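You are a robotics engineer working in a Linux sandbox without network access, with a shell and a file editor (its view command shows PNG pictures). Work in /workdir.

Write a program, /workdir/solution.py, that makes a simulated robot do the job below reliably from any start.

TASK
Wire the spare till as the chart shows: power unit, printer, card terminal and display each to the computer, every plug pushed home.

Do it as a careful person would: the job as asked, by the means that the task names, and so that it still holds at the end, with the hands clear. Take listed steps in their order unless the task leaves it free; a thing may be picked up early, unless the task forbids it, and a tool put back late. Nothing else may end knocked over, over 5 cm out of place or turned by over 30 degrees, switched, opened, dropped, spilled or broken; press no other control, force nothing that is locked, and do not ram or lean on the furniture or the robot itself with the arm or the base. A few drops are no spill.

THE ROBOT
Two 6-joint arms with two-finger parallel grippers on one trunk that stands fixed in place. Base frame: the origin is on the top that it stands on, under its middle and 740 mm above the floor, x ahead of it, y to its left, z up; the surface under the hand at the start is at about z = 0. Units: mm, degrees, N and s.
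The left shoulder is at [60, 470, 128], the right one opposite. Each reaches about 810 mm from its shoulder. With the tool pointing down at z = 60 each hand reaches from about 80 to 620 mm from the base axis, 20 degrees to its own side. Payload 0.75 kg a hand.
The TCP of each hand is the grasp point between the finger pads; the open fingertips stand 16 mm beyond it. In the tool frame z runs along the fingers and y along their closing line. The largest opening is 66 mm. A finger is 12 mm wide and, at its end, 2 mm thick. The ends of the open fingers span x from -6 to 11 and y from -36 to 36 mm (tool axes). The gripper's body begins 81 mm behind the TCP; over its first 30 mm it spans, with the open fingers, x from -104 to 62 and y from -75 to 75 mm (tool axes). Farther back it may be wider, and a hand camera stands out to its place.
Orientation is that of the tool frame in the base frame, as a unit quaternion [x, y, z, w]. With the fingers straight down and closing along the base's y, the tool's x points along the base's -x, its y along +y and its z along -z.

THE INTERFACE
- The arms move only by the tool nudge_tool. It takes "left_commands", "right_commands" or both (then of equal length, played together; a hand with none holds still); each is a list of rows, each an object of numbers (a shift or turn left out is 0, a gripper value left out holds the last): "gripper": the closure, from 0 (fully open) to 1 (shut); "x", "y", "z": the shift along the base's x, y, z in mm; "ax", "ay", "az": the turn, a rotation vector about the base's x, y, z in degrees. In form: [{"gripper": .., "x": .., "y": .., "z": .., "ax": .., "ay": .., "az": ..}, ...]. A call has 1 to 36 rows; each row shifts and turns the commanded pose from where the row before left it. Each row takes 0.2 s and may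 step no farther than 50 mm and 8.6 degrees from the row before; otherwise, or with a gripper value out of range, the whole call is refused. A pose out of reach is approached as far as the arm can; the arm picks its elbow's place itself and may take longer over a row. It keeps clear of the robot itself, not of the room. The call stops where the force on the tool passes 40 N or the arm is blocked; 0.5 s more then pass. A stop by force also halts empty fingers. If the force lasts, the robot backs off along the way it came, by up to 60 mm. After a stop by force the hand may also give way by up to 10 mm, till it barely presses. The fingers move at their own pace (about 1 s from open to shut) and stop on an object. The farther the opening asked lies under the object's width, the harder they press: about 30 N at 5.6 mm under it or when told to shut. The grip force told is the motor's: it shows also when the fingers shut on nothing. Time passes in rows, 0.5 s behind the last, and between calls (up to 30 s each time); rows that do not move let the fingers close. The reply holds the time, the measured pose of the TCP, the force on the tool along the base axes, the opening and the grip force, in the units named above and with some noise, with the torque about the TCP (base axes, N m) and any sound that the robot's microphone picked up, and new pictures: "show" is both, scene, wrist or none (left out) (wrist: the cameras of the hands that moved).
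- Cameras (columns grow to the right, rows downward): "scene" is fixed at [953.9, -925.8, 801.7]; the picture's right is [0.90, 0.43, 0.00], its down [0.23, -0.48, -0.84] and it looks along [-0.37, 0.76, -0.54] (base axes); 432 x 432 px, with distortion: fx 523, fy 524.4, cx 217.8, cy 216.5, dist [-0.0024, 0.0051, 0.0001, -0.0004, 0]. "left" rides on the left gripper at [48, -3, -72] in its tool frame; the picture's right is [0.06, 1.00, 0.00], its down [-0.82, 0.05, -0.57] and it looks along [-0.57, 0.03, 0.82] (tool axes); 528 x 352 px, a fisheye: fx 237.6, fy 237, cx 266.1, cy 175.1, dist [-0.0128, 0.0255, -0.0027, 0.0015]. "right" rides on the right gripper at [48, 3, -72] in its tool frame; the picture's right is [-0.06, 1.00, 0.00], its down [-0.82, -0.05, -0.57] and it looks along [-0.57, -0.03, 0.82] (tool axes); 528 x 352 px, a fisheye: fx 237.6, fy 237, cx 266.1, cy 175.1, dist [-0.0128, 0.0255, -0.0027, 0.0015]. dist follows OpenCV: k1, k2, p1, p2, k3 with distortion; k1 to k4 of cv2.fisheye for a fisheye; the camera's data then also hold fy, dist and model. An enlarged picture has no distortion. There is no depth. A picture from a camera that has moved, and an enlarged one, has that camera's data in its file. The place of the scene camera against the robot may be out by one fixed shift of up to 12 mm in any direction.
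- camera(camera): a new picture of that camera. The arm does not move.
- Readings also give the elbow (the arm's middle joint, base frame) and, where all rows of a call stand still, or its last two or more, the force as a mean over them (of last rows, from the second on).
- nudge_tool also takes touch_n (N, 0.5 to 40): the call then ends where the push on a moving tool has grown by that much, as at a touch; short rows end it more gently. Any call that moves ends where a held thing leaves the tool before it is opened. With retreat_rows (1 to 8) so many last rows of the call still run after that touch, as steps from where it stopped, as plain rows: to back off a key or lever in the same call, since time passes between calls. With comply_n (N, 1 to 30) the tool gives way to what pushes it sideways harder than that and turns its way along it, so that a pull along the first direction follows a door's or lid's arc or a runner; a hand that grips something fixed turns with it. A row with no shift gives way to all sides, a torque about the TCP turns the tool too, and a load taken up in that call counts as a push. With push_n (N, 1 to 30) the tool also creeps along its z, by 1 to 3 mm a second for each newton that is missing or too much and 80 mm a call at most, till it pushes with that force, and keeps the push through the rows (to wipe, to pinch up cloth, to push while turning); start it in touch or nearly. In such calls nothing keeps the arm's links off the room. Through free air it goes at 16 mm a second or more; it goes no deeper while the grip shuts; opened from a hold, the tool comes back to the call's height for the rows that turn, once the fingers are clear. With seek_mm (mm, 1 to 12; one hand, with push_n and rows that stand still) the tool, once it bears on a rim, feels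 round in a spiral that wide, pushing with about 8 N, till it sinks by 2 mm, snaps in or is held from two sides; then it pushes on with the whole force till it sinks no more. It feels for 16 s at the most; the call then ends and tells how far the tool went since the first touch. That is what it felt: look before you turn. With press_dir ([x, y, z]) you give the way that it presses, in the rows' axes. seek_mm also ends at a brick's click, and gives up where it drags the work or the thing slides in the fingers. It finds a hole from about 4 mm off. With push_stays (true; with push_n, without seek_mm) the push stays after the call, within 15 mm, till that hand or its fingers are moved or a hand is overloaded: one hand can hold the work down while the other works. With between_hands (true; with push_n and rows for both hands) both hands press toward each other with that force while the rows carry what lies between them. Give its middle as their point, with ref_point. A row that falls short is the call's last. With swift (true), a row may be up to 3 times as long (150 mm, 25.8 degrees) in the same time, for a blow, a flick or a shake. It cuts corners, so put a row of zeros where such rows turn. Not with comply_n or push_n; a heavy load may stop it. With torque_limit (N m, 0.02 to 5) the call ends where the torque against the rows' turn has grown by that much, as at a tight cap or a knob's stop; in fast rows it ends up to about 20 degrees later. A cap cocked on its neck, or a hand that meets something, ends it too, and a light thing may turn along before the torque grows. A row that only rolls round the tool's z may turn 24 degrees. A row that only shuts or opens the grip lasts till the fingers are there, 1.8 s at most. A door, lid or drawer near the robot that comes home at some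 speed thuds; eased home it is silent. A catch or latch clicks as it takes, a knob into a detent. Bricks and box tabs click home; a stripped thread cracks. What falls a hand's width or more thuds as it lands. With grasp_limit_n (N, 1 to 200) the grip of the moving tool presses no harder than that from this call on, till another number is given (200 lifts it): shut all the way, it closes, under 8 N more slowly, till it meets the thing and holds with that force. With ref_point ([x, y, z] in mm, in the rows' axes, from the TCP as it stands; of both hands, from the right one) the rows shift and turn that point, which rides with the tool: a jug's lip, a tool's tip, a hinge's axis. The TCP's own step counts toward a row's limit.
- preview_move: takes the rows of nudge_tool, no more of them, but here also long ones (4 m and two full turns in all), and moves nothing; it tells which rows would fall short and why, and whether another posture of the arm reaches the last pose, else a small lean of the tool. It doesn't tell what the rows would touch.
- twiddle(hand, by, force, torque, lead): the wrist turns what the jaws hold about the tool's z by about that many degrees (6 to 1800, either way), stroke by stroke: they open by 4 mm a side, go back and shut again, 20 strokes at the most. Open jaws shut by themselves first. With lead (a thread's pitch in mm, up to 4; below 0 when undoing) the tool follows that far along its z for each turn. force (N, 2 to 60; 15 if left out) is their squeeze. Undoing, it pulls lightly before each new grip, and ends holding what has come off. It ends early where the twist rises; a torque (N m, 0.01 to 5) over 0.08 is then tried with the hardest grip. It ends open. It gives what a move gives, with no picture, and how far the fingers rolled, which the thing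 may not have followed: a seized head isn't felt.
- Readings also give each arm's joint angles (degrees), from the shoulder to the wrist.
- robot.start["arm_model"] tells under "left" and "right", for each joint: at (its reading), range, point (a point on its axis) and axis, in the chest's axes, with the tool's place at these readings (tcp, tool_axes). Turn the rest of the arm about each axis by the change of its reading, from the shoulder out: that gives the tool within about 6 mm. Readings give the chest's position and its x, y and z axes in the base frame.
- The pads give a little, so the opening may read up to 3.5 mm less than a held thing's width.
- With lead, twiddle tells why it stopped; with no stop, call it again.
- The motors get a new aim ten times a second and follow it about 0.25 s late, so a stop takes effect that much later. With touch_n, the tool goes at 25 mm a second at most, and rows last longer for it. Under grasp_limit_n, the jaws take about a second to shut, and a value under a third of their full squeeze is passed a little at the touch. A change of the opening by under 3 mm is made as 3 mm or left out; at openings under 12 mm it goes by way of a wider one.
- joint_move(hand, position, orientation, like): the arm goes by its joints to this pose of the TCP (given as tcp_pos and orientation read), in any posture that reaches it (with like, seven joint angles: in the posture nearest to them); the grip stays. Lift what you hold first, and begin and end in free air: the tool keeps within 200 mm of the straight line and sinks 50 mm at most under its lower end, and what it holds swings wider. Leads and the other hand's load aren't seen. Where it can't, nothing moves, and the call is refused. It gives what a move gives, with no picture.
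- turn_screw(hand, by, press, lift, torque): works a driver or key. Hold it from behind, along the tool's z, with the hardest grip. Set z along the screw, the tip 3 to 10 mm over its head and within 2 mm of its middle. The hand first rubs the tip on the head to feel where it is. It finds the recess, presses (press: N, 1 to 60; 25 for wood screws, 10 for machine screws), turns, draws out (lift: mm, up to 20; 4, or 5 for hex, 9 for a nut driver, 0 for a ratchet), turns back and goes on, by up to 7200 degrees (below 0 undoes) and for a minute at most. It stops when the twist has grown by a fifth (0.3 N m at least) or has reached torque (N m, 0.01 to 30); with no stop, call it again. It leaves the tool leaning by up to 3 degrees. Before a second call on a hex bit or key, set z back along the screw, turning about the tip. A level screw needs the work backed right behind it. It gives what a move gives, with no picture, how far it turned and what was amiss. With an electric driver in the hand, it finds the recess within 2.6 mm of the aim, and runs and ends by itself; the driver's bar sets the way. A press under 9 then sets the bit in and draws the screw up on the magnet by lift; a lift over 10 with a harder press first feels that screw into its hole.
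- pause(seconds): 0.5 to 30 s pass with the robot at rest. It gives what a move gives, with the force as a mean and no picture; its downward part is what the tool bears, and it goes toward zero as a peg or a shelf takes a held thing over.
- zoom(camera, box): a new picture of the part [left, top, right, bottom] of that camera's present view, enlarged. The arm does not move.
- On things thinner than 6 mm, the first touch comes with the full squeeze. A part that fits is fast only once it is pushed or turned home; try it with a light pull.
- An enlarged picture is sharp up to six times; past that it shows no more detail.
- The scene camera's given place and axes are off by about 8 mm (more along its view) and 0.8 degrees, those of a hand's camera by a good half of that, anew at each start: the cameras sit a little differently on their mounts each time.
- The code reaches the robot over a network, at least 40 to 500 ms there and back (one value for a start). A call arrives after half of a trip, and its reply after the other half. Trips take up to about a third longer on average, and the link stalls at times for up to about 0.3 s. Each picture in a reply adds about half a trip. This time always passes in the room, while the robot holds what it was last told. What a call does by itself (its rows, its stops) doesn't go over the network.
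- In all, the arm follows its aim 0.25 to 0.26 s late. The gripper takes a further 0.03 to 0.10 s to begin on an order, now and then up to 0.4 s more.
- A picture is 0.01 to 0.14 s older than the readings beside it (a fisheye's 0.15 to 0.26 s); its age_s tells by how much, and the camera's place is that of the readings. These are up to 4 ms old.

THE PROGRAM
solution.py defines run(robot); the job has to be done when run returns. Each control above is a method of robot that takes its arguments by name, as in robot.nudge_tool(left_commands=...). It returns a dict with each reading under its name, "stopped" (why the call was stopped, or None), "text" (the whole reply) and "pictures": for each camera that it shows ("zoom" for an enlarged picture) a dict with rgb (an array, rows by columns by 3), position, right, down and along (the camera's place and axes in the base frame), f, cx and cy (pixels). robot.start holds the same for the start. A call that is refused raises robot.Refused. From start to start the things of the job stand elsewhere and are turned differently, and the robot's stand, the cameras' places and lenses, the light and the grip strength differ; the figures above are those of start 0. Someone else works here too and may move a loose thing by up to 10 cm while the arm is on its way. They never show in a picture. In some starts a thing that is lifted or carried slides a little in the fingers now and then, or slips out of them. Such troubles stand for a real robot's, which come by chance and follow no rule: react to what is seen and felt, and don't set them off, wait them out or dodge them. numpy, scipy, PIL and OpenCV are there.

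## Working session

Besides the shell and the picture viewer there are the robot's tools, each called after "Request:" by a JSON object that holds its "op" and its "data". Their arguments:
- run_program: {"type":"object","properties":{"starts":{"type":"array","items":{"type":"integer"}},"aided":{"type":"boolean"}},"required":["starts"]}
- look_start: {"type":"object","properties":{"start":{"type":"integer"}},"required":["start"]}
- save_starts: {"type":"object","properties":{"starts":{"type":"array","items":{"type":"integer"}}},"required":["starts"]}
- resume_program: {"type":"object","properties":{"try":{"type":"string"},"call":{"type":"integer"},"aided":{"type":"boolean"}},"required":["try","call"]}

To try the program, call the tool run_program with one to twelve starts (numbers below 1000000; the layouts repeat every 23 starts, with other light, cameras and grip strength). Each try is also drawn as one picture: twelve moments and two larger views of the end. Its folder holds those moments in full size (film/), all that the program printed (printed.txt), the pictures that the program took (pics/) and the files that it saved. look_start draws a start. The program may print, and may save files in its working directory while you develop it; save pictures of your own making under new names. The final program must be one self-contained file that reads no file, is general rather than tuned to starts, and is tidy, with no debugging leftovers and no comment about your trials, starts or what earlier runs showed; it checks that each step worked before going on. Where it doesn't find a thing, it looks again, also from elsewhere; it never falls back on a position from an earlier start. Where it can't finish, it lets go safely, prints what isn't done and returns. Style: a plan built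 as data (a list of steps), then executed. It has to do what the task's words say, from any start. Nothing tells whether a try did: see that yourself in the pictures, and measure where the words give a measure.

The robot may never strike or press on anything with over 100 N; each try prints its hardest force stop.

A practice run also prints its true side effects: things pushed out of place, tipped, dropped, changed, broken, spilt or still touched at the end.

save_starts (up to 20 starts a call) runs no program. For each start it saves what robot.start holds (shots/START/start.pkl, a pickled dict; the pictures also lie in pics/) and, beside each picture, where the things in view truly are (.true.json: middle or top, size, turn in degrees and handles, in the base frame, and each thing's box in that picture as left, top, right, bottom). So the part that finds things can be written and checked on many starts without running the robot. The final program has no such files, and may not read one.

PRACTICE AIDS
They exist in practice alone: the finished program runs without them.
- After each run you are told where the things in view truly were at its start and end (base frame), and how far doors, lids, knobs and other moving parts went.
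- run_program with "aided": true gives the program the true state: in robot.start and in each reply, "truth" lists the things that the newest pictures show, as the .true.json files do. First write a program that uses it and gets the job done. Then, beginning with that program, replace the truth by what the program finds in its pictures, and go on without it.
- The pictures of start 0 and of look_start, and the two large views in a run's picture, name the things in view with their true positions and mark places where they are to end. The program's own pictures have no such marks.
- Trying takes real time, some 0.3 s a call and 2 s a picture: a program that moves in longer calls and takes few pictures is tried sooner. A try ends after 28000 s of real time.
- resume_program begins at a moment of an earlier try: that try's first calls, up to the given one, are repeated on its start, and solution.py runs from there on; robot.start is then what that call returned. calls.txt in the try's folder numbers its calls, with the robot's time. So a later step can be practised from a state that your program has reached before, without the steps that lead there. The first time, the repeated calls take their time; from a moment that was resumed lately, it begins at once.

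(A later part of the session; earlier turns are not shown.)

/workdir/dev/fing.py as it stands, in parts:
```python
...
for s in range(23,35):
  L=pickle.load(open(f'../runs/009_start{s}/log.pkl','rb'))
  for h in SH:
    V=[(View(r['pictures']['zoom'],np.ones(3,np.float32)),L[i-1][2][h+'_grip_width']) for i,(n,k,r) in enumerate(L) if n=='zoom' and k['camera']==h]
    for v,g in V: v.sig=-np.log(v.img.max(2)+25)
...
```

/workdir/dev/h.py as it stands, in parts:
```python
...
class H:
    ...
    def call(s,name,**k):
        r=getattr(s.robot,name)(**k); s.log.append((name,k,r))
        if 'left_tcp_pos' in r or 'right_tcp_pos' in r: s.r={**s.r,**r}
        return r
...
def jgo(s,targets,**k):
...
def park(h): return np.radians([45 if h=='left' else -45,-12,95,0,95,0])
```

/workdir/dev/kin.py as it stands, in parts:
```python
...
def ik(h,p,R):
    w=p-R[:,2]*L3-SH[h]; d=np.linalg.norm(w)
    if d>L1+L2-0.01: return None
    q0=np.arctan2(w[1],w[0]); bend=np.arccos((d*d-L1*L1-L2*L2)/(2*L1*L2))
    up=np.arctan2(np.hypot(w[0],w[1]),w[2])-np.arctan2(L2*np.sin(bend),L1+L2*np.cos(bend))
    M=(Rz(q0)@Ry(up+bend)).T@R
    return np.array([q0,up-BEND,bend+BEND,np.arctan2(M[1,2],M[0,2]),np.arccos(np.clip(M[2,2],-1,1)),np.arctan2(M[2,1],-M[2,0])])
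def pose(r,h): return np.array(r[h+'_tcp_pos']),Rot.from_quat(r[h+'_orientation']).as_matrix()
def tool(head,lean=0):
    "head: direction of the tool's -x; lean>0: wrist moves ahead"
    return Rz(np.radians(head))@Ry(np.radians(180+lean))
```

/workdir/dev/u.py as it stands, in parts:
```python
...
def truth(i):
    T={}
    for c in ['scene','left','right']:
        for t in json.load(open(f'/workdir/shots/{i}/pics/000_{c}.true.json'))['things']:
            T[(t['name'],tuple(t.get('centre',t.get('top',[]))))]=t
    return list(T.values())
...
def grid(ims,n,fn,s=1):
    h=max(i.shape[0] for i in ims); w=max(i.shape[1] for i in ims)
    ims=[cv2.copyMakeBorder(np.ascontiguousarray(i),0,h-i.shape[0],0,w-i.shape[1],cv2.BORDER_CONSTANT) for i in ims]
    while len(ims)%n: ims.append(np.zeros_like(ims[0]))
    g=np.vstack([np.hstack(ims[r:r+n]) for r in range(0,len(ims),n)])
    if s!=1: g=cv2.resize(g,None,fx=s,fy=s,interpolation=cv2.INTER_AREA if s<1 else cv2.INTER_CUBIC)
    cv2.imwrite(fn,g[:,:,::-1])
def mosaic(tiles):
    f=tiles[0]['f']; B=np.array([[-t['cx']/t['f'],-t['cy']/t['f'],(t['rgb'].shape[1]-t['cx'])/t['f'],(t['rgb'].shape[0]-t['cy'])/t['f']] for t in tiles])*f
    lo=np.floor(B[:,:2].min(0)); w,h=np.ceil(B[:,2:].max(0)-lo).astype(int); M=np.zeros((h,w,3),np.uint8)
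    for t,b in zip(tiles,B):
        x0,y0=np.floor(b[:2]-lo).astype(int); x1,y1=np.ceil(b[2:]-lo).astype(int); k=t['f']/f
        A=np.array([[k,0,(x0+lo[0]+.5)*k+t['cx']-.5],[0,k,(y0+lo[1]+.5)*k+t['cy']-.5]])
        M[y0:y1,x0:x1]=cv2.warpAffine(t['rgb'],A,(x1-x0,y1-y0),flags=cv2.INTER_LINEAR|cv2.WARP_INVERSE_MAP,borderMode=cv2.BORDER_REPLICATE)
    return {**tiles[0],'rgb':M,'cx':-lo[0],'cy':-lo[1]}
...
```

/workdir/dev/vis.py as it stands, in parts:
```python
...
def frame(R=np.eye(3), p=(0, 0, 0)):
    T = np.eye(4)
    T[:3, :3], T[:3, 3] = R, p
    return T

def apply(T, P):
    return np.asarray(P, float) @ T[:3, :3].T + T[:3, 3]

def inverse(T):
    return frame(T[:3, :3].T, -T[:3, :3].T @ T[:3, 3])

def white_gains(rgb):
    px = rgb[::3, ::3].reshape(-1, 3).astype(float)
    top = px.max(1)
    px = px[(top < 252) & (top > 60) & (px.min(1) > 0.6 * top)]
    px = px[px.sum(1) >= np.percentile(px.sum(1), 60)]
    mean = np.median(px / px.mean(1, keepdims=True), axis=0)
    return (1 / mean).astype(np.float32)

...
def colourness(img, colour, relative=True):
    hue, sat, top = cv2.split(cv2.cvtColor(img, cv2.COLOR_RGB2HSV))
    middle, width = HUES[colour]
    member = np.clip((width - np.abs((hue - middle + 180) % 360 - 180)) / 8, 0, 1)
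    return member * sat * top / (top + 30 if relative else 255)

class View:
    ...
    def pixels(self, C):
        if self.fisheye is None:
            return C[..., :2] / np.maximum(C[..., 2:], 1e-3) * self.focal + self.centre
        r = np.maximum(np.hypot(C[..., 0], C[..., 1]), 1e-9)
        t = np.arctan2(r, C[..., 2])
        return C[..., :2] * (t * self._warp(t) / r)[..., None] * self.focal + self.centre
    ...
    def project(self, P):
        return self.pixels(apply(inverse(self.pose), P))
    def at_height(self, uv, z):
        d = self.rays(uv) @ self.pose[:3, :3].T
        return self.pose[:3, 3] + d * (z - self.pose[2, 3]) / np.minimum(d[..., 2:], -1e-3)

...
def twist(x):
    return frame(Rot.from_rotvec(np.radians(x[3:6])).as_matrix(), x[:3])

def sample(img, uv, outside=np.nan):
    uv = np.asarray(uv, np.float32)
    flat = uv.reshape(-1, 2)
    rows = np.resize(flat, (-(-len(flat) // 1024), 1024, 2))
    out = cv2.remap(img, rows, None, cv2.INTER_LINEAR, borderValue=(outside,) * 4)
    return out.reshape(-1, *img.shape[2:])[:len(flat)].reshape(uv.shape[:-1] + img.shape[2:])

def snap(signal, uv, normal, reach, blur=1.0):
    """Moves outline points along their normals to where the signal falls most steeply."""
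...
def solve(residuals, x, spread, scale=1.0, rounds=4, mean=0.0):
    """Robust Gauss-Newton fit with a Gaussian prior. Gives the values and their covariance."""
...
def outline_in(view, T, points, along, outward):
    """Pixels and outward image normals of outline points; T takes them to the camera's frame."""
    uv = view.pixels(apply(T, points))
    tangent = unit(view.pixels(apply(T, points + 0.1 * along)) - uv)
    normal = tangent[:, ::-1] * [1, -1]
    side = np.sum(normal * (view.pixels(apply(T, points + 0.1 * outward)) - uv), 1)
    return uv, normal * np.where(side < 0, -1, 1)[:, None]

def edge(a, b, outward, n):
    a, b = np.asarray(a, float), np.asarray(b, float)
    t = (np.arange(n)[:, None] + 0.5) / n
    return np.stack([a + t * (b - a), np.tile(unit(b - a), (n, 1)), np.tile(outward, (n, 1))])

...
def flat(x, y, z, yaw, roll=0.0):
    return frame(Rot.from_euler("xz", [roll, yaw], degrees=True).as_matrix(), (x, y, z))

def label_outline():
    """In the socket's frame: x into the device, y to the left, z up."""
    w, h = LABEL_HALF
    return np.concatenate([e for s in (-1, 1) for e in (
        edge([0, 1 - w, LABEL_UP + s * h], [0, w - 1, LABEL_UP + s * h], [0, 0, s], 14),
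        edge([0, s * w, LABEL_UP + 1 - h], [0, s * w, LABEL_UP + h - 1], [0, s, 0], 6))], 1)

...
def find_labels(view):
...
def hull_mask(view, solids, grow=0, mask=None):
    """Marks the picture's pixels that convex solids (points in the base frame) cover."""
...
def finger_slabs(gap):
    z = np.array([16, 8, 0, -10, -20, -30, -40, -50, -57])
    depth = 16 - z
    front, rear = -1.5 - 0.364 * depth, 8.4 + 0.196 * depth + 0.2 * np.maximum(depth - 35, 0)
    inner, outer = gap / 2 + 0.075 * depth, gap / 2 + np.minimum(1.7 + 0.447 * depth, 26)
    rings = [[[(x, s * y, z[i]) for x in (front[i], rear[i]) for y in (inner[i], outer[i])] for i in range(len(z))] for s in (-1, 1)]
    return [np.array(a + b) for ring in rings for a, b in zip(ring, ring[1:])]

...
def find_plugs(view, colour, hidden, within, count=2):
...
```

View /workdir/v/a.png

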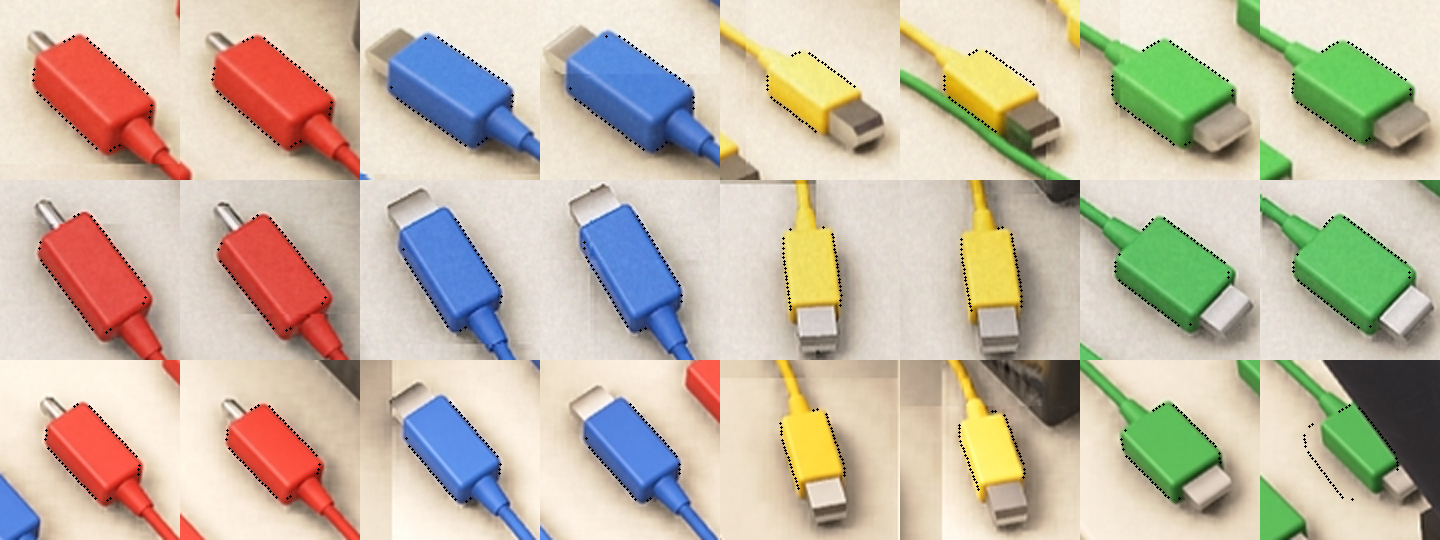

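```bash
cd /workdir/dev && cat > cal.py <<'EOF'
from u import *; from vis import *; from kin import *
import sys
def nominal(h):
    s=1 if h=='right' else -1
    return frame(Rot.from_matrix([[-.0607*s,-.8162,-.5746],[.9982,-.0499*s,-.0347*s],[0,-.5756,.8177]]).as_matrix(),[48.3,2.9*s,-72])
def fingers(g):
    xr,xf,sr,sf,th,so,si=8.42,-1.48,.196,.364,1.7,.447,.1
    E=[]
    for s in (-1,1):
        y=g/2
        E+=[edge([xr+2*sr,s*(y+th+2*so),14],[xr+26*sr,s*(y+th+26*so),-10],[1,0,.5],12),edge([xr-1,s*y,16],[xf+1,s*y,16],[0,-s,0],8),edge([xf-2*sf,s*(y+2*si),14],[xf-30*sf,s*(y+30*si),-14],[0,-s,0],10)]
    return np.concatenate(E,1)
def mount(h,V):
    x=np.zeros(6)
    for reach in (40,25,12,6,3):
      obs=[]
      for v,g in V:
        uv,n=outline_in(v,inverse(nominal(h)@twist(x)),*fingers(g)); p,w=snap(-np.log(v.img.max(2)+25),uv,n,reach,max(1,reach/10)); obs.append((p,n*(w>.3)[:,None]))
      def res(x): return np.concatenate([((v.pixels(apply(inverse(nominal(h)@twist(x)),fingers(g)[0]))-p)*n).sum(1) for (v,g),(p,n) in zip(V,obs)])
      x,_=solve(res,x,[2.2,2.2,5.5,.35,.35,.35],max(.5,reach/8),2)
    return nominal(h)@twist(x)
def align(v,cloud,hid):
    D={}
    for c in COLOURS:
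        d=np.minimum(cv2.distanceTransform((colourness(v.img,c)<.24).astype(np.uint8),cv2.DIST_L2,3),14); d[hid>0]=9; D[c]=d
    def cost(Ts):
        tot=0
        for c,(P,w) in cloud.items():
            C=np.einsum('kji,knj->kni',Ts[:,:3,:3],P[None]-Ts[:,None,:3,3])
            tot=tot+sample(D[c],v.pixels(C),9)@(w*np.minimum(1,250/np.linalg.norm(P-v.pose[:3,3],axis=1))**2)
        return tot
    X=np.array([[0,0,z,a,b,c] for a in np.arange(-12,13,1.5) for b in np.arange(-12,13,1.5) for c in (-4,0,4) for z in (-12,12)],float)
    rng=np.random.default_rng(0); sp=np.array([15,15,15,4,4,4]); piv=frame(p=[0,0,200])
    Ts=np.array([twist(x) for x in X]); T=v.pose@Ts[np.argmin(cost(v.pose@Ts))]
    for k in (1,.7,.5,.35,.25,.15,.1):
        Ts=np.array([T]+[T@piv@twist(x)@inverse(piv) for x in rng.normal(size=(120,6))*k*np.array([3,3,8,3,3,2])]); T=Ts[np.argmin(cost(Ts))]
    return T
def locate(v,marks,hid,spread):
    for it in range(2):
        obs=[]
        for kind,c,T in marks:
            C=apply(inverse(v.pose),T[:3,3]+([0,0,20] if kind=='l' else 0)); uv=v.pixels(C)
            if C[2]<.45*np.linalg.norm(C) or sample(hid,uv[None],1)[0] or v.focal[0]/np.linalg.norm(C)<.7: continue
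            P,sh,pa=(fit_label if kind=='l' else fit_plug)(v,c,T,(5,5,5,3,3,3),hid)
            if sh>.55: obs.append((kind,c,T,pa.edges))
        if not obs: return None,[],0
        def res(x): 
            Ti=inverse(v.pose@twist(x)); return np.concatenate([((v.pixels(apply(Ti@T,E[0]))-E[1])*E[2]).sum(1) for _,_,T,E in obs])
        x,cov=solve(res,np.zeros(6),spread,1.0); e=np.median(np.abs(res(x))); v.pose=v.pose@twist(x)
    return cov,obs,e
if __name__=='__main__':
 OUT={}
 for s in range(23,35):
  L=pickle.load(open(f'../runs/009_start{s}/log.pkl','rb'))
  sv=View(mosaic([r['pictures']['zoom'] for n,k,r in L[2:18]]),white_gains(L[1][2]['pictures']['scene']['rgb']))
  lab=find_labels(sv); fx=np.median([l[1][0,3] for l in lab]); sg=1 if fx>300 else -1
  hid=hull_mask(sv,[apply(T,label_outline()[0]) for c,T,_ in lab],3)
  within=lambda P:(abs((P[:,0]-fx)*sg-145)<155)&(abs(P[:,1])<650)
  marks=[];A=[];B=[]
  for c in COLOURS:
    F=sorted(find_plugs(sv,c,hid,within),key=lambda p:p[0][0,3]); TT=sorted([t for t in truth(s%23) if t['name']==c+' plug'],key=lambda t:t['centre'][0])
    for i,t in enumerate(TT):
      T=flat(*t['centre'],t['yaw']+90)@frame(p=[(12-TIP[c][0])/2,0,0]); marks.append(('p',c,T))
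      if len(F)==2 and F[i][1]>.5: A.append(T[:3,3]); B.append(sv.project(F[i][0][:3,3]))
  x,_=solve(lambda x:(sv.pixels(apply(inverse(sv.pose@twist(x)),np.array(A)))-B).ravel(),np.zeros(6),[12,12,18,.6,.6,.6],1.0); sv.pose=sv.pose@twist(x)
  lab=sorted(find_labels(sv),key=lambda l:l[1][1,3]); fx=np.median([l[1][0,3] for l in lab])
  print(s,x,' '.join('%s(%.0f,%.0f)'%(c[0],T[0,3],T[1,3]) for c,T,sh in lab))
  marks+=[('l',c,flat(*T[:2,3],32,180 if sg>0 else 0)) for c,T,_ in lab]
  cloud={}
  for c in COLOURS:
    vv,uu=np.nonzero((colourness(sv.img,c)>.3)&(hid==0)); P=sv.at_height(np.stack([uu,vv],1),3); P=P[within(P)]; P=P[np.unique((P//6).astype(int),axis=0,return_index=True)[1]]
    Q=np.concatenate([apply(T,[(0,y,z) for y in range(-16,17,8) for z in (16,24)]) for k,cc,T in marks if k=='l' and cc==c])
    cloud[c]=(np.r_[P,Q],np.r_[np.ones(len(P)),3*np.ones(len(Q))])
  for h in SH:
    G=white_gains(L[0][2]['pictures'][h]['rgb'])
    M=mount(h,[(View(r['pictures']['zoom'],G),L[i-1][2][h+'_grip_width']) for i,(n,k,r) in enumerate(L) if n=='zoom' and k['camera']==h])
    for n,k,r in L[2:]:
      if h in r['pictures']:
        v=View(r['pictures'][h],G); Th=frame(*pose(r,h)[::-1]); v.pose=Th@M
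        hd=hull_mask(v,[apply(Th,p) for p in finger_slabs(66)],3)
        yy,xx=np.indices(hd.shape); hd[np.hypot(xx-v.centre[0],yy-v.centre[1])>255]=1
        v.pose=align(v,cloud,hd); cov,obs,e=locate(v,marks,hd,[20,20,20,6,6,6])
        if cov is not None: OUT.setdefault((s,h),[]).append(dict(q=ik(h,*pose(r,h)),Th=Th,M=M,cam=v.pose,cov=cov,n=[o[0] for o in obs],e=e,r={a:b for a,b in r.items() if a.startswith(h)}))
 pickle.dump(OUT,open('cal.pkl','wb'))
EOF
time python3 cal.py; python3 -c "
from u import *; from vis import *; from kin import *
O=pickle.load(open('cal.pkl','rb'))
for key in list(O)[:4]:
  print(key)
  for d in O[key]:
    if len(d['n'])<4: continue
    T=d['cam']@inverse(d['M']); q=ik(key[1],T[:3,3],T[:3,:3])
    print(''.join(d['n']).ljust(11),'%.2f'%d['e'],np.degrees(d['q']).round(0),'dp',(T[:3,3]-d['Th'][:3,3]).round(0),'dq',np.degrees(q-d['q']).round(1))
" | sed 's/  */ /g'
```

```text
23 [-6.91 -9.72  5.47 -0.26  0.63 -0.35] r(422,-310) b(422,-196) r(422,-80) b(422,-29) y(422,24) g(423,76) y(423,178) g(423,298)
24 [-13.84  -2.92  12.06  -0.51   0.57   0.15] r(422,-362) b(422,-246) r(422,-131) b(422,-78) y(422,-26) g(422,26) y(423,128) g(422,248)
25 [-16.33  -5.86  15.78  -0.79   0.1    0.29] r(425,-358) b(425,-245) r(425,-129) b(425,-77) g(425,26) y(425,127) g(425,247)
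26 [-13.11  -2.55  -2.86   0.24   0.12  -0.88] r(426,-408) b(425,-296) r(425,-180) b(424,-128) y(424,-77) g(424,-25) y(424,77) g(423,197)
27 [ 2.43  5.95 12.13  0.21 -0.56  0.21] r(425,-355) b(425,-241) r(425,-124) b(425,-73) g(425,31) y(425,132)
28 [ 6.23 -9.94 20.4  -0.46  0.51 -0.05] r(425,-359) b(425,-245) r(425,-129) b(424,-77) y(424,-25) g(424,27) y(424,129) g(424,249)
29 [-1.6  -3.03 10.87  0.26  0.16  0.05] r(375,-360) b(374,-246) r(374,-130) b(374,-78) y(374,-26) g(374,25) y(374,127) g(374,247)
30 [ 5.96 -0.01  3.92 -0.98 -0.93  0.37] r(424,-356) b(424,-240) r(424,-124) b(423,-72) y(424,-20) g(423,31) y(423,132) g(423,250)
31 [ 7.7  10.07  5.74 -0.15 -0.4   0.09] r(422,-353) b(422,-239) r(422,-123) b(422,-71) y(423,-19) g(423,32) y(423,133) g(423,252)
32 [-5.08 -8.03  6.46 -0.67  0.62 -0.43] g(176,-347) y(176,-228) g(176,-126) y(175,-75) b(176,-23) r(175,29) b(175,144) r(175,258)
33 [-7.34 10.53 15.29  0.32  0.57 -0.09] r(423,-361) b(423,-247) r(424,-130) b(424,-79) y(424,-27) g(424,25) y(425,126) g(424,245)
34 [ 7.63 -5.29  2.06  0.58  0.05  0.36] r(422,-355) b(422,-240) r(422,-124) b(422,-72) y(423,-21) g(423,31) y(423,132) g(424,250)
(23, 'left')
pppppll 0.43 [-21. 31. 67. -11. 85. 125.] dp [-2. -3. 2.] dq [-0.5 -1.9 2.7 0.1 -3.1 1.6]
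ppplll 0.49 [-23. 53. 28. -5. 102. 115.] dp [-4. -1. 2.] dq [-0.1 -6.6 12. -0.3 -8.4 1.8]
pppl 0.35 [-24. 23. 76. 6. 73. 168.] dp [-5. -0. -3.] dq [ 0.3 -2.5 4.7 -1.3 -4.7 0.9]
plll 0.49 [-29. 48. 33. 13. 99. 119.] dp [ 3. -9. -7.] dq [-0.4 5.1 -8.5 -0.7 4.2 3.9]
pppllll 0.51 [-29. 43. 49. 4. 99. 102.] dp [-5. -4. -1.] dq [-0.5 -3.8 6.7 -0.5 -6.1 0.9]
pppll 0.38 [-30. 48. 32. 17. 100. 144.] dp [-5. 2. -2.] dq [ 0.5 -6. 11.2 -2. -7.7 -0.7]
pppplllll 0.44 [-31. 48. 33. 0. 102. 108.] dp [-5. -3. 0.] dq [-0.4 -5.4 9.8 -0.3 -7.5 1.3]
ppppplll 0.35 [-32. 52. 31. -1. 91. 103.] dp [-3. -4. 3.] dq [-0.6 -3.2 5.8 0.5 -4.5 1.6]
ppppppppl 0.35 [-36. 44. 46. 8. 85. 147.] dp [-3. -4. 1.] dq [-0.5 -1.8 3.3 0. -3.2 1.1]
pppppll 0.31 [-38. 38. 57. 3. 75. 123.] dp [-1. -5. 1.] dq [-0.3 -0. -0. -0.4 -0.6 1.8]
(23, 'right')
ppll 0.39 [ 15. 39. 53. 15. 93. -116.] dp [-11. -6. -0.] dq [-2.4 -5.8 11.1 5.5 -7.4 0. ]
ppll 0.36 [ 16. 28. 68. 8. 86. -104.] dp [-13. -6. -13.] dq [-3.6 -4.1 10.3 8.4 -7.3 0.2]
ppllll 0.69 [ 29. 37. 52. -14. 94. -87.] dp [-11. -3. -1.] dq [-0.7 -5.9 9.9 2.8 -7.3 3.8]
ppppllll 0.60 [ 33. 53. 27. 14. 96. -99.] dp [-6. -2. 7.] dq [-0.6 -6.9 12.3 2.1 -7.3 -0.4]
pppl 0.54 [ 33. 42. 50. -7. 87. -164.] dp [-0. -5. -4.] dq [-2.8 -0.3 0.9 6.6 -0.4 0.7]
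pppplll 0.64 [ 34. 47. 44. 23. 83. -90.] dp [-2. -2. 8.] dq [-0.8 -2.9 4.5 2.7 -2.7 0.6]
ppppppl 0.32 [ 42. 53. 27. -7. 100. -149.] dp [-3. -4. -0.] dq [-1.6 -4.5 8.4 4.2 -5. 2. ]
(24, 'left')
pplll 0.38 [-26. 46. 44. -17. 87. 100.] dp [ 2. -2. 2.] dq [ 0.9 3.1 -5.6 -2.9 4.3 0.3]
pppll 0.42 [-26. 47. 43. -2. 86. 131.] dp [-2. 1. 3.] dq [ 1.1 -0.7 0.9 -3. -0.1 0.5]
ppll 0.48 [-27. 44. 44. -0. 100. 164.] dp [ 0. -0. -2.] dq [ 1.2 2.4 -3.8 -3.4 3.3 0.6]
ppll 0.55 [-29. 41. 52. 7. 84. 117.] dp [-0. 1. -0.] dq [ 1. 0.3 -0.6 -2.8 0.7 1.3]
ppplll 0.47 [-30. 49. 39. -7. 91. 80.] dp [0. 1. 4.] dq [ 0.9 1.3 -3. -2.3 2.7 0.6]
pplll 0.53 [-31. 43. 44. 5. 95. 106.] dp [ 2. -1. 1.] dq [ 0.9 2.6 -5. -2.5 3.9 1.6]
pplll 0.47 [-35. 41. 56. 9. 82. 92.] dp [ 0. 1. -1.] dq [ 1. 0.7 -1.5 -2.6 1.5 1.4]
(24, 'right')
pppl 0.24 [ 7. 42. 49. 20. 94. -109.] dp [-3. -4. 0.] dq [-1.1 -2.6 5. 1.9 -3.3 -0.3]
plll 0.48 [ 13. 30. 68. -9. 90. -128.] dp [-6. -1. -0.] dq [-0. -2.9 4.6 0.1 -3.9 2.1]
pppll 0.38 [ 15. 27. 74. 1. 74. -165.] dp [-1. 1. 1.] dq [ 0.1 -0.7 1. 0.2 -1.1 0.9]
ppll 0.37 [ 20. 33. 67. -14. 80. -132.] dp [-2. 1. 1.] dq [ 0.4 -1.4 2.3 -0.7 -2.2 1.9]
ppppll 0.39 [ 21. 33. 62. -3. 82. -142.] dp [-3. -1. 0.] dq [-0. -1.6 2.8 0.2 -2.3 1.6]
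ppppll 0.34 [ 22. 46. 35. 1. 102. -166.] dp [-2. -0. -0.] dq [-0.1 -1.7 3.3 0.4 -2.1 1.2]
ppll 0.37 [ 24. 45. 42. -5. 108. -159.] dp [-4. -1. 0.] dq [ 0.1 -3.3 5.7 0. -4.1 1.7]
ppplll 0.40 [ 26. 44. 43. -14. 95. -115.] dp [-2. 2. -0.] dq [ 0.4 -1.2 2.4 -0.4 -1.8 1.2]
ppll 0.46 [ 27. 32. 68. -21. 80. -141.] dp [-2. 2. 0.] dq [ 0.4 -0.8 1.5 -0.4 -1.3 2. ]
ppppplll 0.40 [ 38. 44. 46. 0. 76. -145.] dp [-2. -3. -2.] dq [-0.4 -2. 4.2 1.1 -3.1 1. ]
real	2m13.638s
user	2m12.517s
sys	0m4.626s
```

```bash
cd /workdir/dev && cat > cal2.py <<'EOF'
from u import *; from vis import *; from kin import *
O=pickle.load(open('cal.pkl','rb'))
def lg(T): return np.r_[T[:3,3],np.degrees(Rot.from_matrix(T[:3,:3]).as_rotvec())]
def grav(h,q):
    p,R,P,A=fk(h,q,full=True); ms=[(1,.79,P[1]*.3+P[2]*.7),(2,.32,P[2]*.65+P[3]*.35),(3,.41,P[2]*.16+P[3]*.84),(4,.75,P[3]+R[:,2]*100)]
    return np.array([sum(m*9.81e-3*np.cross(c-P[j],[0,0,-1])@A[j] for k,m,c in ms if k>=j) for j in range(6)])
def model(h,d,x): 
    p,R=fk(h,d['q']+np.radians(x[:6]+x[12:18]*d['g']+x[18:24]*d['t'])); return frame(R,p)@twist(x[6:12])@d['M']
for key in O:
  O[key]=[d for d in O[key] if len(d['n'])>=4 and 'l' in d['n'] and d['n'].count('p')>1]
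  for d in O[key]:
    h=key[1]; d['g']=grav(h,d['q']); d['t']=jac(h,d['q']).T@np.r_[np.array(d['r'][h+'_ft_force'])/1000,d['r'][h+'_ft_torque']]
    d['W']=np.linalg.cholesky(np.linalg.inv(d['cov']*16+np.diag([.3]*3+[.1]*3)**2)).T
e=1e-3
for name,sp in [('none',[e]*24),('off',[2]*6+[e]*18),('off+tool',[2]*6+[5]*3+[2]*3+[e]*12),('off+sag',[2]*6+[e]*6+[e,.3,.5,2,2,e]+[e]*6),('all',[1,1,1,3,3,3]+[5]*3+[1]*3+[e,.3,.5,2,2,e]+[e]*6)]:
  X=[];E=[];C=[]
  for (s,h),D in O.items():
    if len(D)<4: continue
    f=lambda x:np.concatenate([d['W']@lg(inverse(d['cam'])@model(h,d,x)) for d in D])
    x,_=solve(f,np.zeros(24),sp); X.append(x); C.append(f(x))
    for d in D:
      A=d['cam']@inverse(d['M']); B=model(h,d,x)@inverse(d['M']); Z=Rz(-d['q'][0])
      E.append(np.r_[Z@(A[:3,3]-B[:3,3]),Z@np.degrees(Rot.from_matrix(A[:3,:3]@B[:3,:3].T).as_rotvec())])
  X=np.array(X)[:,np.array(sp)>e]
  print(name,'chi %.2f'%np.median(np.abs(np.concatenate(C))),'mean',np.median(E,0),'sd',1.48*np.median(np.abs(E-np.median(E,0)),0)); print('   m',X.mean(0),'\n   s',X.std(0))
EOF
python3 cal2.py | sed 's/  */ /g'
```

```text
none chi 3.42 mean [-1.29 -0.07 -0.66 0.36 -1.16 -0.25] sd [3.29 4.19 2.55 2.02 1.39 2.44]
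 m [] 
 s []
off chi 0.53 mean [-2.13 -0.24 0.03 0.12 -0.75 -0. ] sd [3.03 1.61 1.45 0.72 1. 0.51]
 m [ 0.1 0.07 0.01 -0.29 -0.22 -0.15] 
 s [0.85 0.39 0.52 2.27 0.96 2.51]
off+tool chi 0.43 mean [-0.95 -0.37 -0.05 0.09 -0.34 -0.01] sd [2.23 1.45 1.3 0.55 0.74 0.42]
 m [ 0.1 0.13 -0.27 -0.3 0.02 -0.07 -0.86 0.43 1.03 0.11 0.17 -0.07] 
 s [0.81 0.35 0.49 2.14 0.96 1.31 1.12 1.97 1.88 0.69 0.4 1.31]
off+sag chi 0.47 mean [-2.08 -0.16 0.06 0.08 -0.74 0.01] sd [3. 1.62 1.43 0.69 0.97 0.48]
 m [ 0.1 0.04 0.03 -0.29 -0.28 -0.13 -0. 0.02 -0.09 0.06] 
 s [0.87 0.85 0.5 2.28 1.01 2.54 0.1 0.12 0.61 0.68]
all chi 0.40 mean [-0.99 -0.33 0.06 0.09 -0.35 0.01] sd [2.09 1.51 1.25 0.57 0.7 0.39]
 m [ 0.08 0.11 -0.06 -0.27 0.03 -0.13 -0.87 0.4 2.22 0.06 0.17 -0.01 -0.02 -0.05 0.35 0.54] 
 s [0.81 0.42 0.2 2.2 0.9 2.35 1.21 1.85 1.96 0.55 0.34 0.26 0.06 0.1 0.63 0.56]
```

```bash
cd /workdir && cat > solution.py <<'EOF'
import sys; sys.path.insert(0,'/workdir/dev')
from h import *
@wrap
def run(s):
    jgo(s,{'right':park('right')})
    def shot(h,p,hd,lean,tag,boxes):
        jgo(s,{h:ik(h,np.array(p,float),tool(hd,lean))})
        for b in boxes: s.call('zoom',camera=h,box=b); s.log[-1][1]['tag']=tag
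    B=[[166,30,366,230]]; S=[[146,112,386,352],[196,150,336,290]]
    L='left';R='right'
    shot(L,[480,152,120],-87,0,'',[])
    shot(L,[504,160,32],-87,0,'red',B); shot(L,[514,152,35],-160,-10,'red',B)
    shot(L,[567,118,35],-74,-28,'blue',B); shot(L,[572,113,35],-150,-30,'blue',B)
    shot(L,[520,10,35],-140,-33,'green',B)
    shot(L,[475,76,50],180,-12,'lgreen',S); shot(L,[478,24,55],180,-20,'lyellow',S)
    shot(L,[470,150,200],-150,0,'',[]); jgo(s,{L:park(L)})
    shot(R,[480,-150,150],90,0,'',[])
    shot(R,[484,-120,32],98,0,'yellow',B); shot(R,[494,-114,35],170,-5,'yellow',B)
    shot(R,[517,-8,35],103,-30,'green',B)
    shot(R,[475,-80,50],180,-12,'lred',S); shot(R,[478,-29,55],180,-20,'lblue',S)
EOF
```

```text
(no output)
```

Request:
{"op": "run_program", "data": {"starts": [0], "aided": true}}

```text
start 0: the program ran to its end; ended at 18 s after 8 calls; force stops 0; side effects: spare red lead a is still touched; spare blue lead b is still touched; picture: runs/010_start0/film.png
truly, at the start (base frame, mm): red lead middle [473.0, 280.0, 3.0]; red plug middle [504.0, 152.0, 6.0], turned -177.0 degrees; red plug middle [456.0, 149.0, 6.0], turned -177.0 degrees; blue lead middle [555.0, 243.0, 3.0]; blue plug middle [614.0, 124.0, 6.0], turned -164.0 degrees; blue plug middle [567.0, 111.0, 6.0], turned -164.0 degrees; yellow lead middle [526.0, -241.0, 3.0]; yellow plug middle [531.0, -108.0, 6.0], turned 8.0 degrees; yellow plug middle [484.0, -114.0, 6.0], turned 8.0 degrees; green lead middle [575.0, -120.0, 3.0]; green plug middle [563.0, 11.0, 6.0], turned 13.0 degrees; green plug middle [517.0, 0.0, 6.0], turned 13.0 degrees; wiring chart middle [169.0, -50.0, 210.0], turned 86.0 degrees
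truly, at the end (base frame, mm): red lead middle [481.0, 227.0, 3.0]; red plug middle [530.0, 81.0, 6.0], turned -166.0 degrees; red plug middle [450.0, 121.0, 6.0], turned -166.0 degrees; blue lead middle [563.0, 243.0, 3.0]; blue plug middle [621.0, 127.0, 6.0], turned -157.0 degrees; blue plug middle [604.0, 122.0, 6.0], turned -151.0 degrees; yellow lead middle [526.0, -241.0, 3.0]; yellow plug middle [531.0, -108.0, 6.0], turned 8.0 degrees; yellow plug middle [484.0, -114.0, 6.0], turned 8.0 degrees; green lead middle [575.0, -120.0, 3.0]; green plug middle [563.0, 11.0, 6.0], turned 13.0 degrees; green plug middle [517.0, 0.0, 6.0], turned 13.0 degrees
```

```bash
cd /workdir/dev; tail -n 3 ../runs/010_start0/printed.txt | cut -c1-200; python3 -c "
from u import *
L=pickle.load(open('../runs/010_start0/log.pkl','rb'))
Z=sorted([(k['tag'],i) for i,(n,k,r) in enumerate(L) if n=='zoom']); print(Z)
grid([L[i][2]['pictures']['zoom']['rgb'] for t,i in Z],4,'../v/a.png',.8)
"
```

```text
TypeError: unsupported operand type(s) for -: 'NoneType' and 'float'

                                                                                                                                                                                                        
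[('blue', 8), ('red', 4), ('red', 6)]
```

View /workdir/v/a.png

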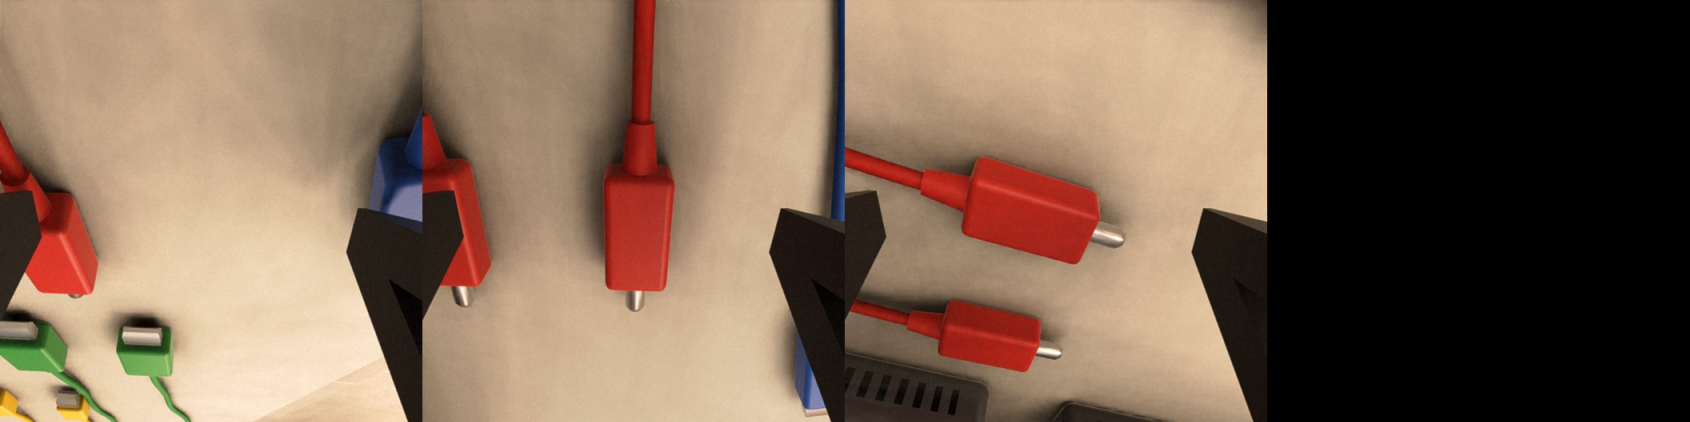

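```bash
cd /workdir && python3 - <<'EOF'
s=open('solution.py').read()
s=s.replace("""        jgo(s,{h:ik(h,np.array(p,float),tool(hd,lean))})
        for b in boxes: s.call('zoom',camera=h,box=b); s.log[-1][1]['tag']=tag
""","""        p=np.array(p,float)+[0,0,5]
        while np.linalg.norm(p+[0,0,35]-tool(hd,lean)[:,2]*L3-SH[h])>600 and lean>-38: lean-=2
        while np.linalg.norm(p+[0,0,35]-tool(hd,lean)[:,2]*L3-SH[h])>600: p[:2]+=(SH[h]-p)[:2]*.003
        jgo(s,{h:ik(h,p+[0,0,35],tool(hd,lean))})
        if not boxes: return
        s.go(h,p,tool(hd,lean),step=8,still=3)
        for b in boxes: s.call('zoom',camera=h,box=b); s.log[-1][1]['tag']=tag
        s.go(h,p+[0,0,35],tool(hd,lean))
""").replace("shot(L,[470,150,200]","shot(L,[470,200,150]").replace("[480,-150,150]","[480,-180,120]")
open('solution.py','w').write(s)
EOF
```

```text
(no output)
```

Request:
{"op": "run_program", "data": {"starts": [0], "aided": true}}

```text
start 0: the program ran to its end; ended at 96 s after 57 calls; force stops 3, the hardest at 54 N; side effects: none; picture: runs/011_start0/film.png
truly, at the start (base frame, mm): red lead middle [473.0, 280.0, 3.0]; red plug middle [504.0, 152.0, 6.0], turned -177.0 degrees; red plug middle [456.0, 149.0, 6.0], turned -177.0 degrees; blue lead middle [555.0, 243.0, 3.0]; blue plug middle [614.0, 124.0, 6.0], turned -164.0 degrees; blue plug middle [567.0, 111.0, 6.0], turned -164.0 degrees; yellow lead middle [526.0, -241.0, 3.0]; yellow plug middle [531.0, -108.0, 6.0], turned 8.0 degrees; yellow plug middle [484.0, -114.0, 6.0], turned 8.0 degrees; green lead middle [575.0, -120.0, 3.0]; green plug middle [563.0, 11.0, 6.0], turned 13.0 degrees; green plug middle [517.0, 0.0, 6.0], turned 13.0 degrees; wiring chart middle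 [169.0, -50.0, 210.0], turned 86.0 degrees
truly, at the end (base frame, mm): red lead middle [473.0, 280.0, 3.0]; red plug middle [504.0, 152.0, 6.0], turned -177.0 degrees; red plug middle [456.0, 149.0, 6.0], turned -177.0 degrees; blue lead middle [555.0, 243.0, 3.0]; blue plug middle [614.0, 124.0, 6.0], turned -164.0 degrees; blue plug middle [567.0, 111.0, 6.0], turned -164.0 degrees; yellow lead middle [526.0, -241.0, 3.0]; yellow plug middle [531.0, -108.0, 6.0], turned 8.0 degrees; yellow plug middle [484.0, -114.0, 6.0], turned 8.0 degrees; green lead middle [575.0, -120.0, 3.0]; green plug middle [563.0, 11.0, 6.0], turned 13.0 degrees; green plug middle [517.0, 0.0, 6.0], turned 13.0 degrees; wiring chart middle [169.0, -50.0, 210.0], turned 86.0 degrees
```

```bash
cd /workdir/dev; tail -n 3 ../runs/011_start0/printed.txt | cut -c1-150; python3 -c "
from u import *
L=pickle.load(open('../runs/011_start0/log.pkl','rb'))
Z=sorted([(k['tag'],i) for i,(n,k,r) in enumerate(L) if n=='zoom']); print(Z)
grid([L[i][2]['pictures']['zoom']['rgb'] for t,i in Z],4,'../v/a.png',.8)
"
```

```text
54 t94.6 [429.4 -84.   61.7] err [28.64 26.49  1.7 ] dq [-0.99  2.99 -7.95  3.11 -5.65  8.14] F [-7.7, -7.0, -0.9] g 59.2 0.0 stopped in row 8 (right 
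57 t96.1 [428.3 -84.5  97.2] err [27.54 25.99  2.2 ] dq [ -0.99   5.58 -13.44   3.54  -3.57   9.35] F [-3.7, -2.3, 1.5] g 59.2 0.0 
                                                                                                                                                      
[('blue', 13), ('blue', 17), ('green', 21), ('green', 46), ('lblue', 55), ('lblue', 56), ('lgreen', 25), ('lgreen', 26), ('lred', 50), ('lred', 51), ('lyellow', 30), ('lyellow', 31), ('red', 5), ('red', 9), ('yellow', 38), ('yellow', 42)]
```

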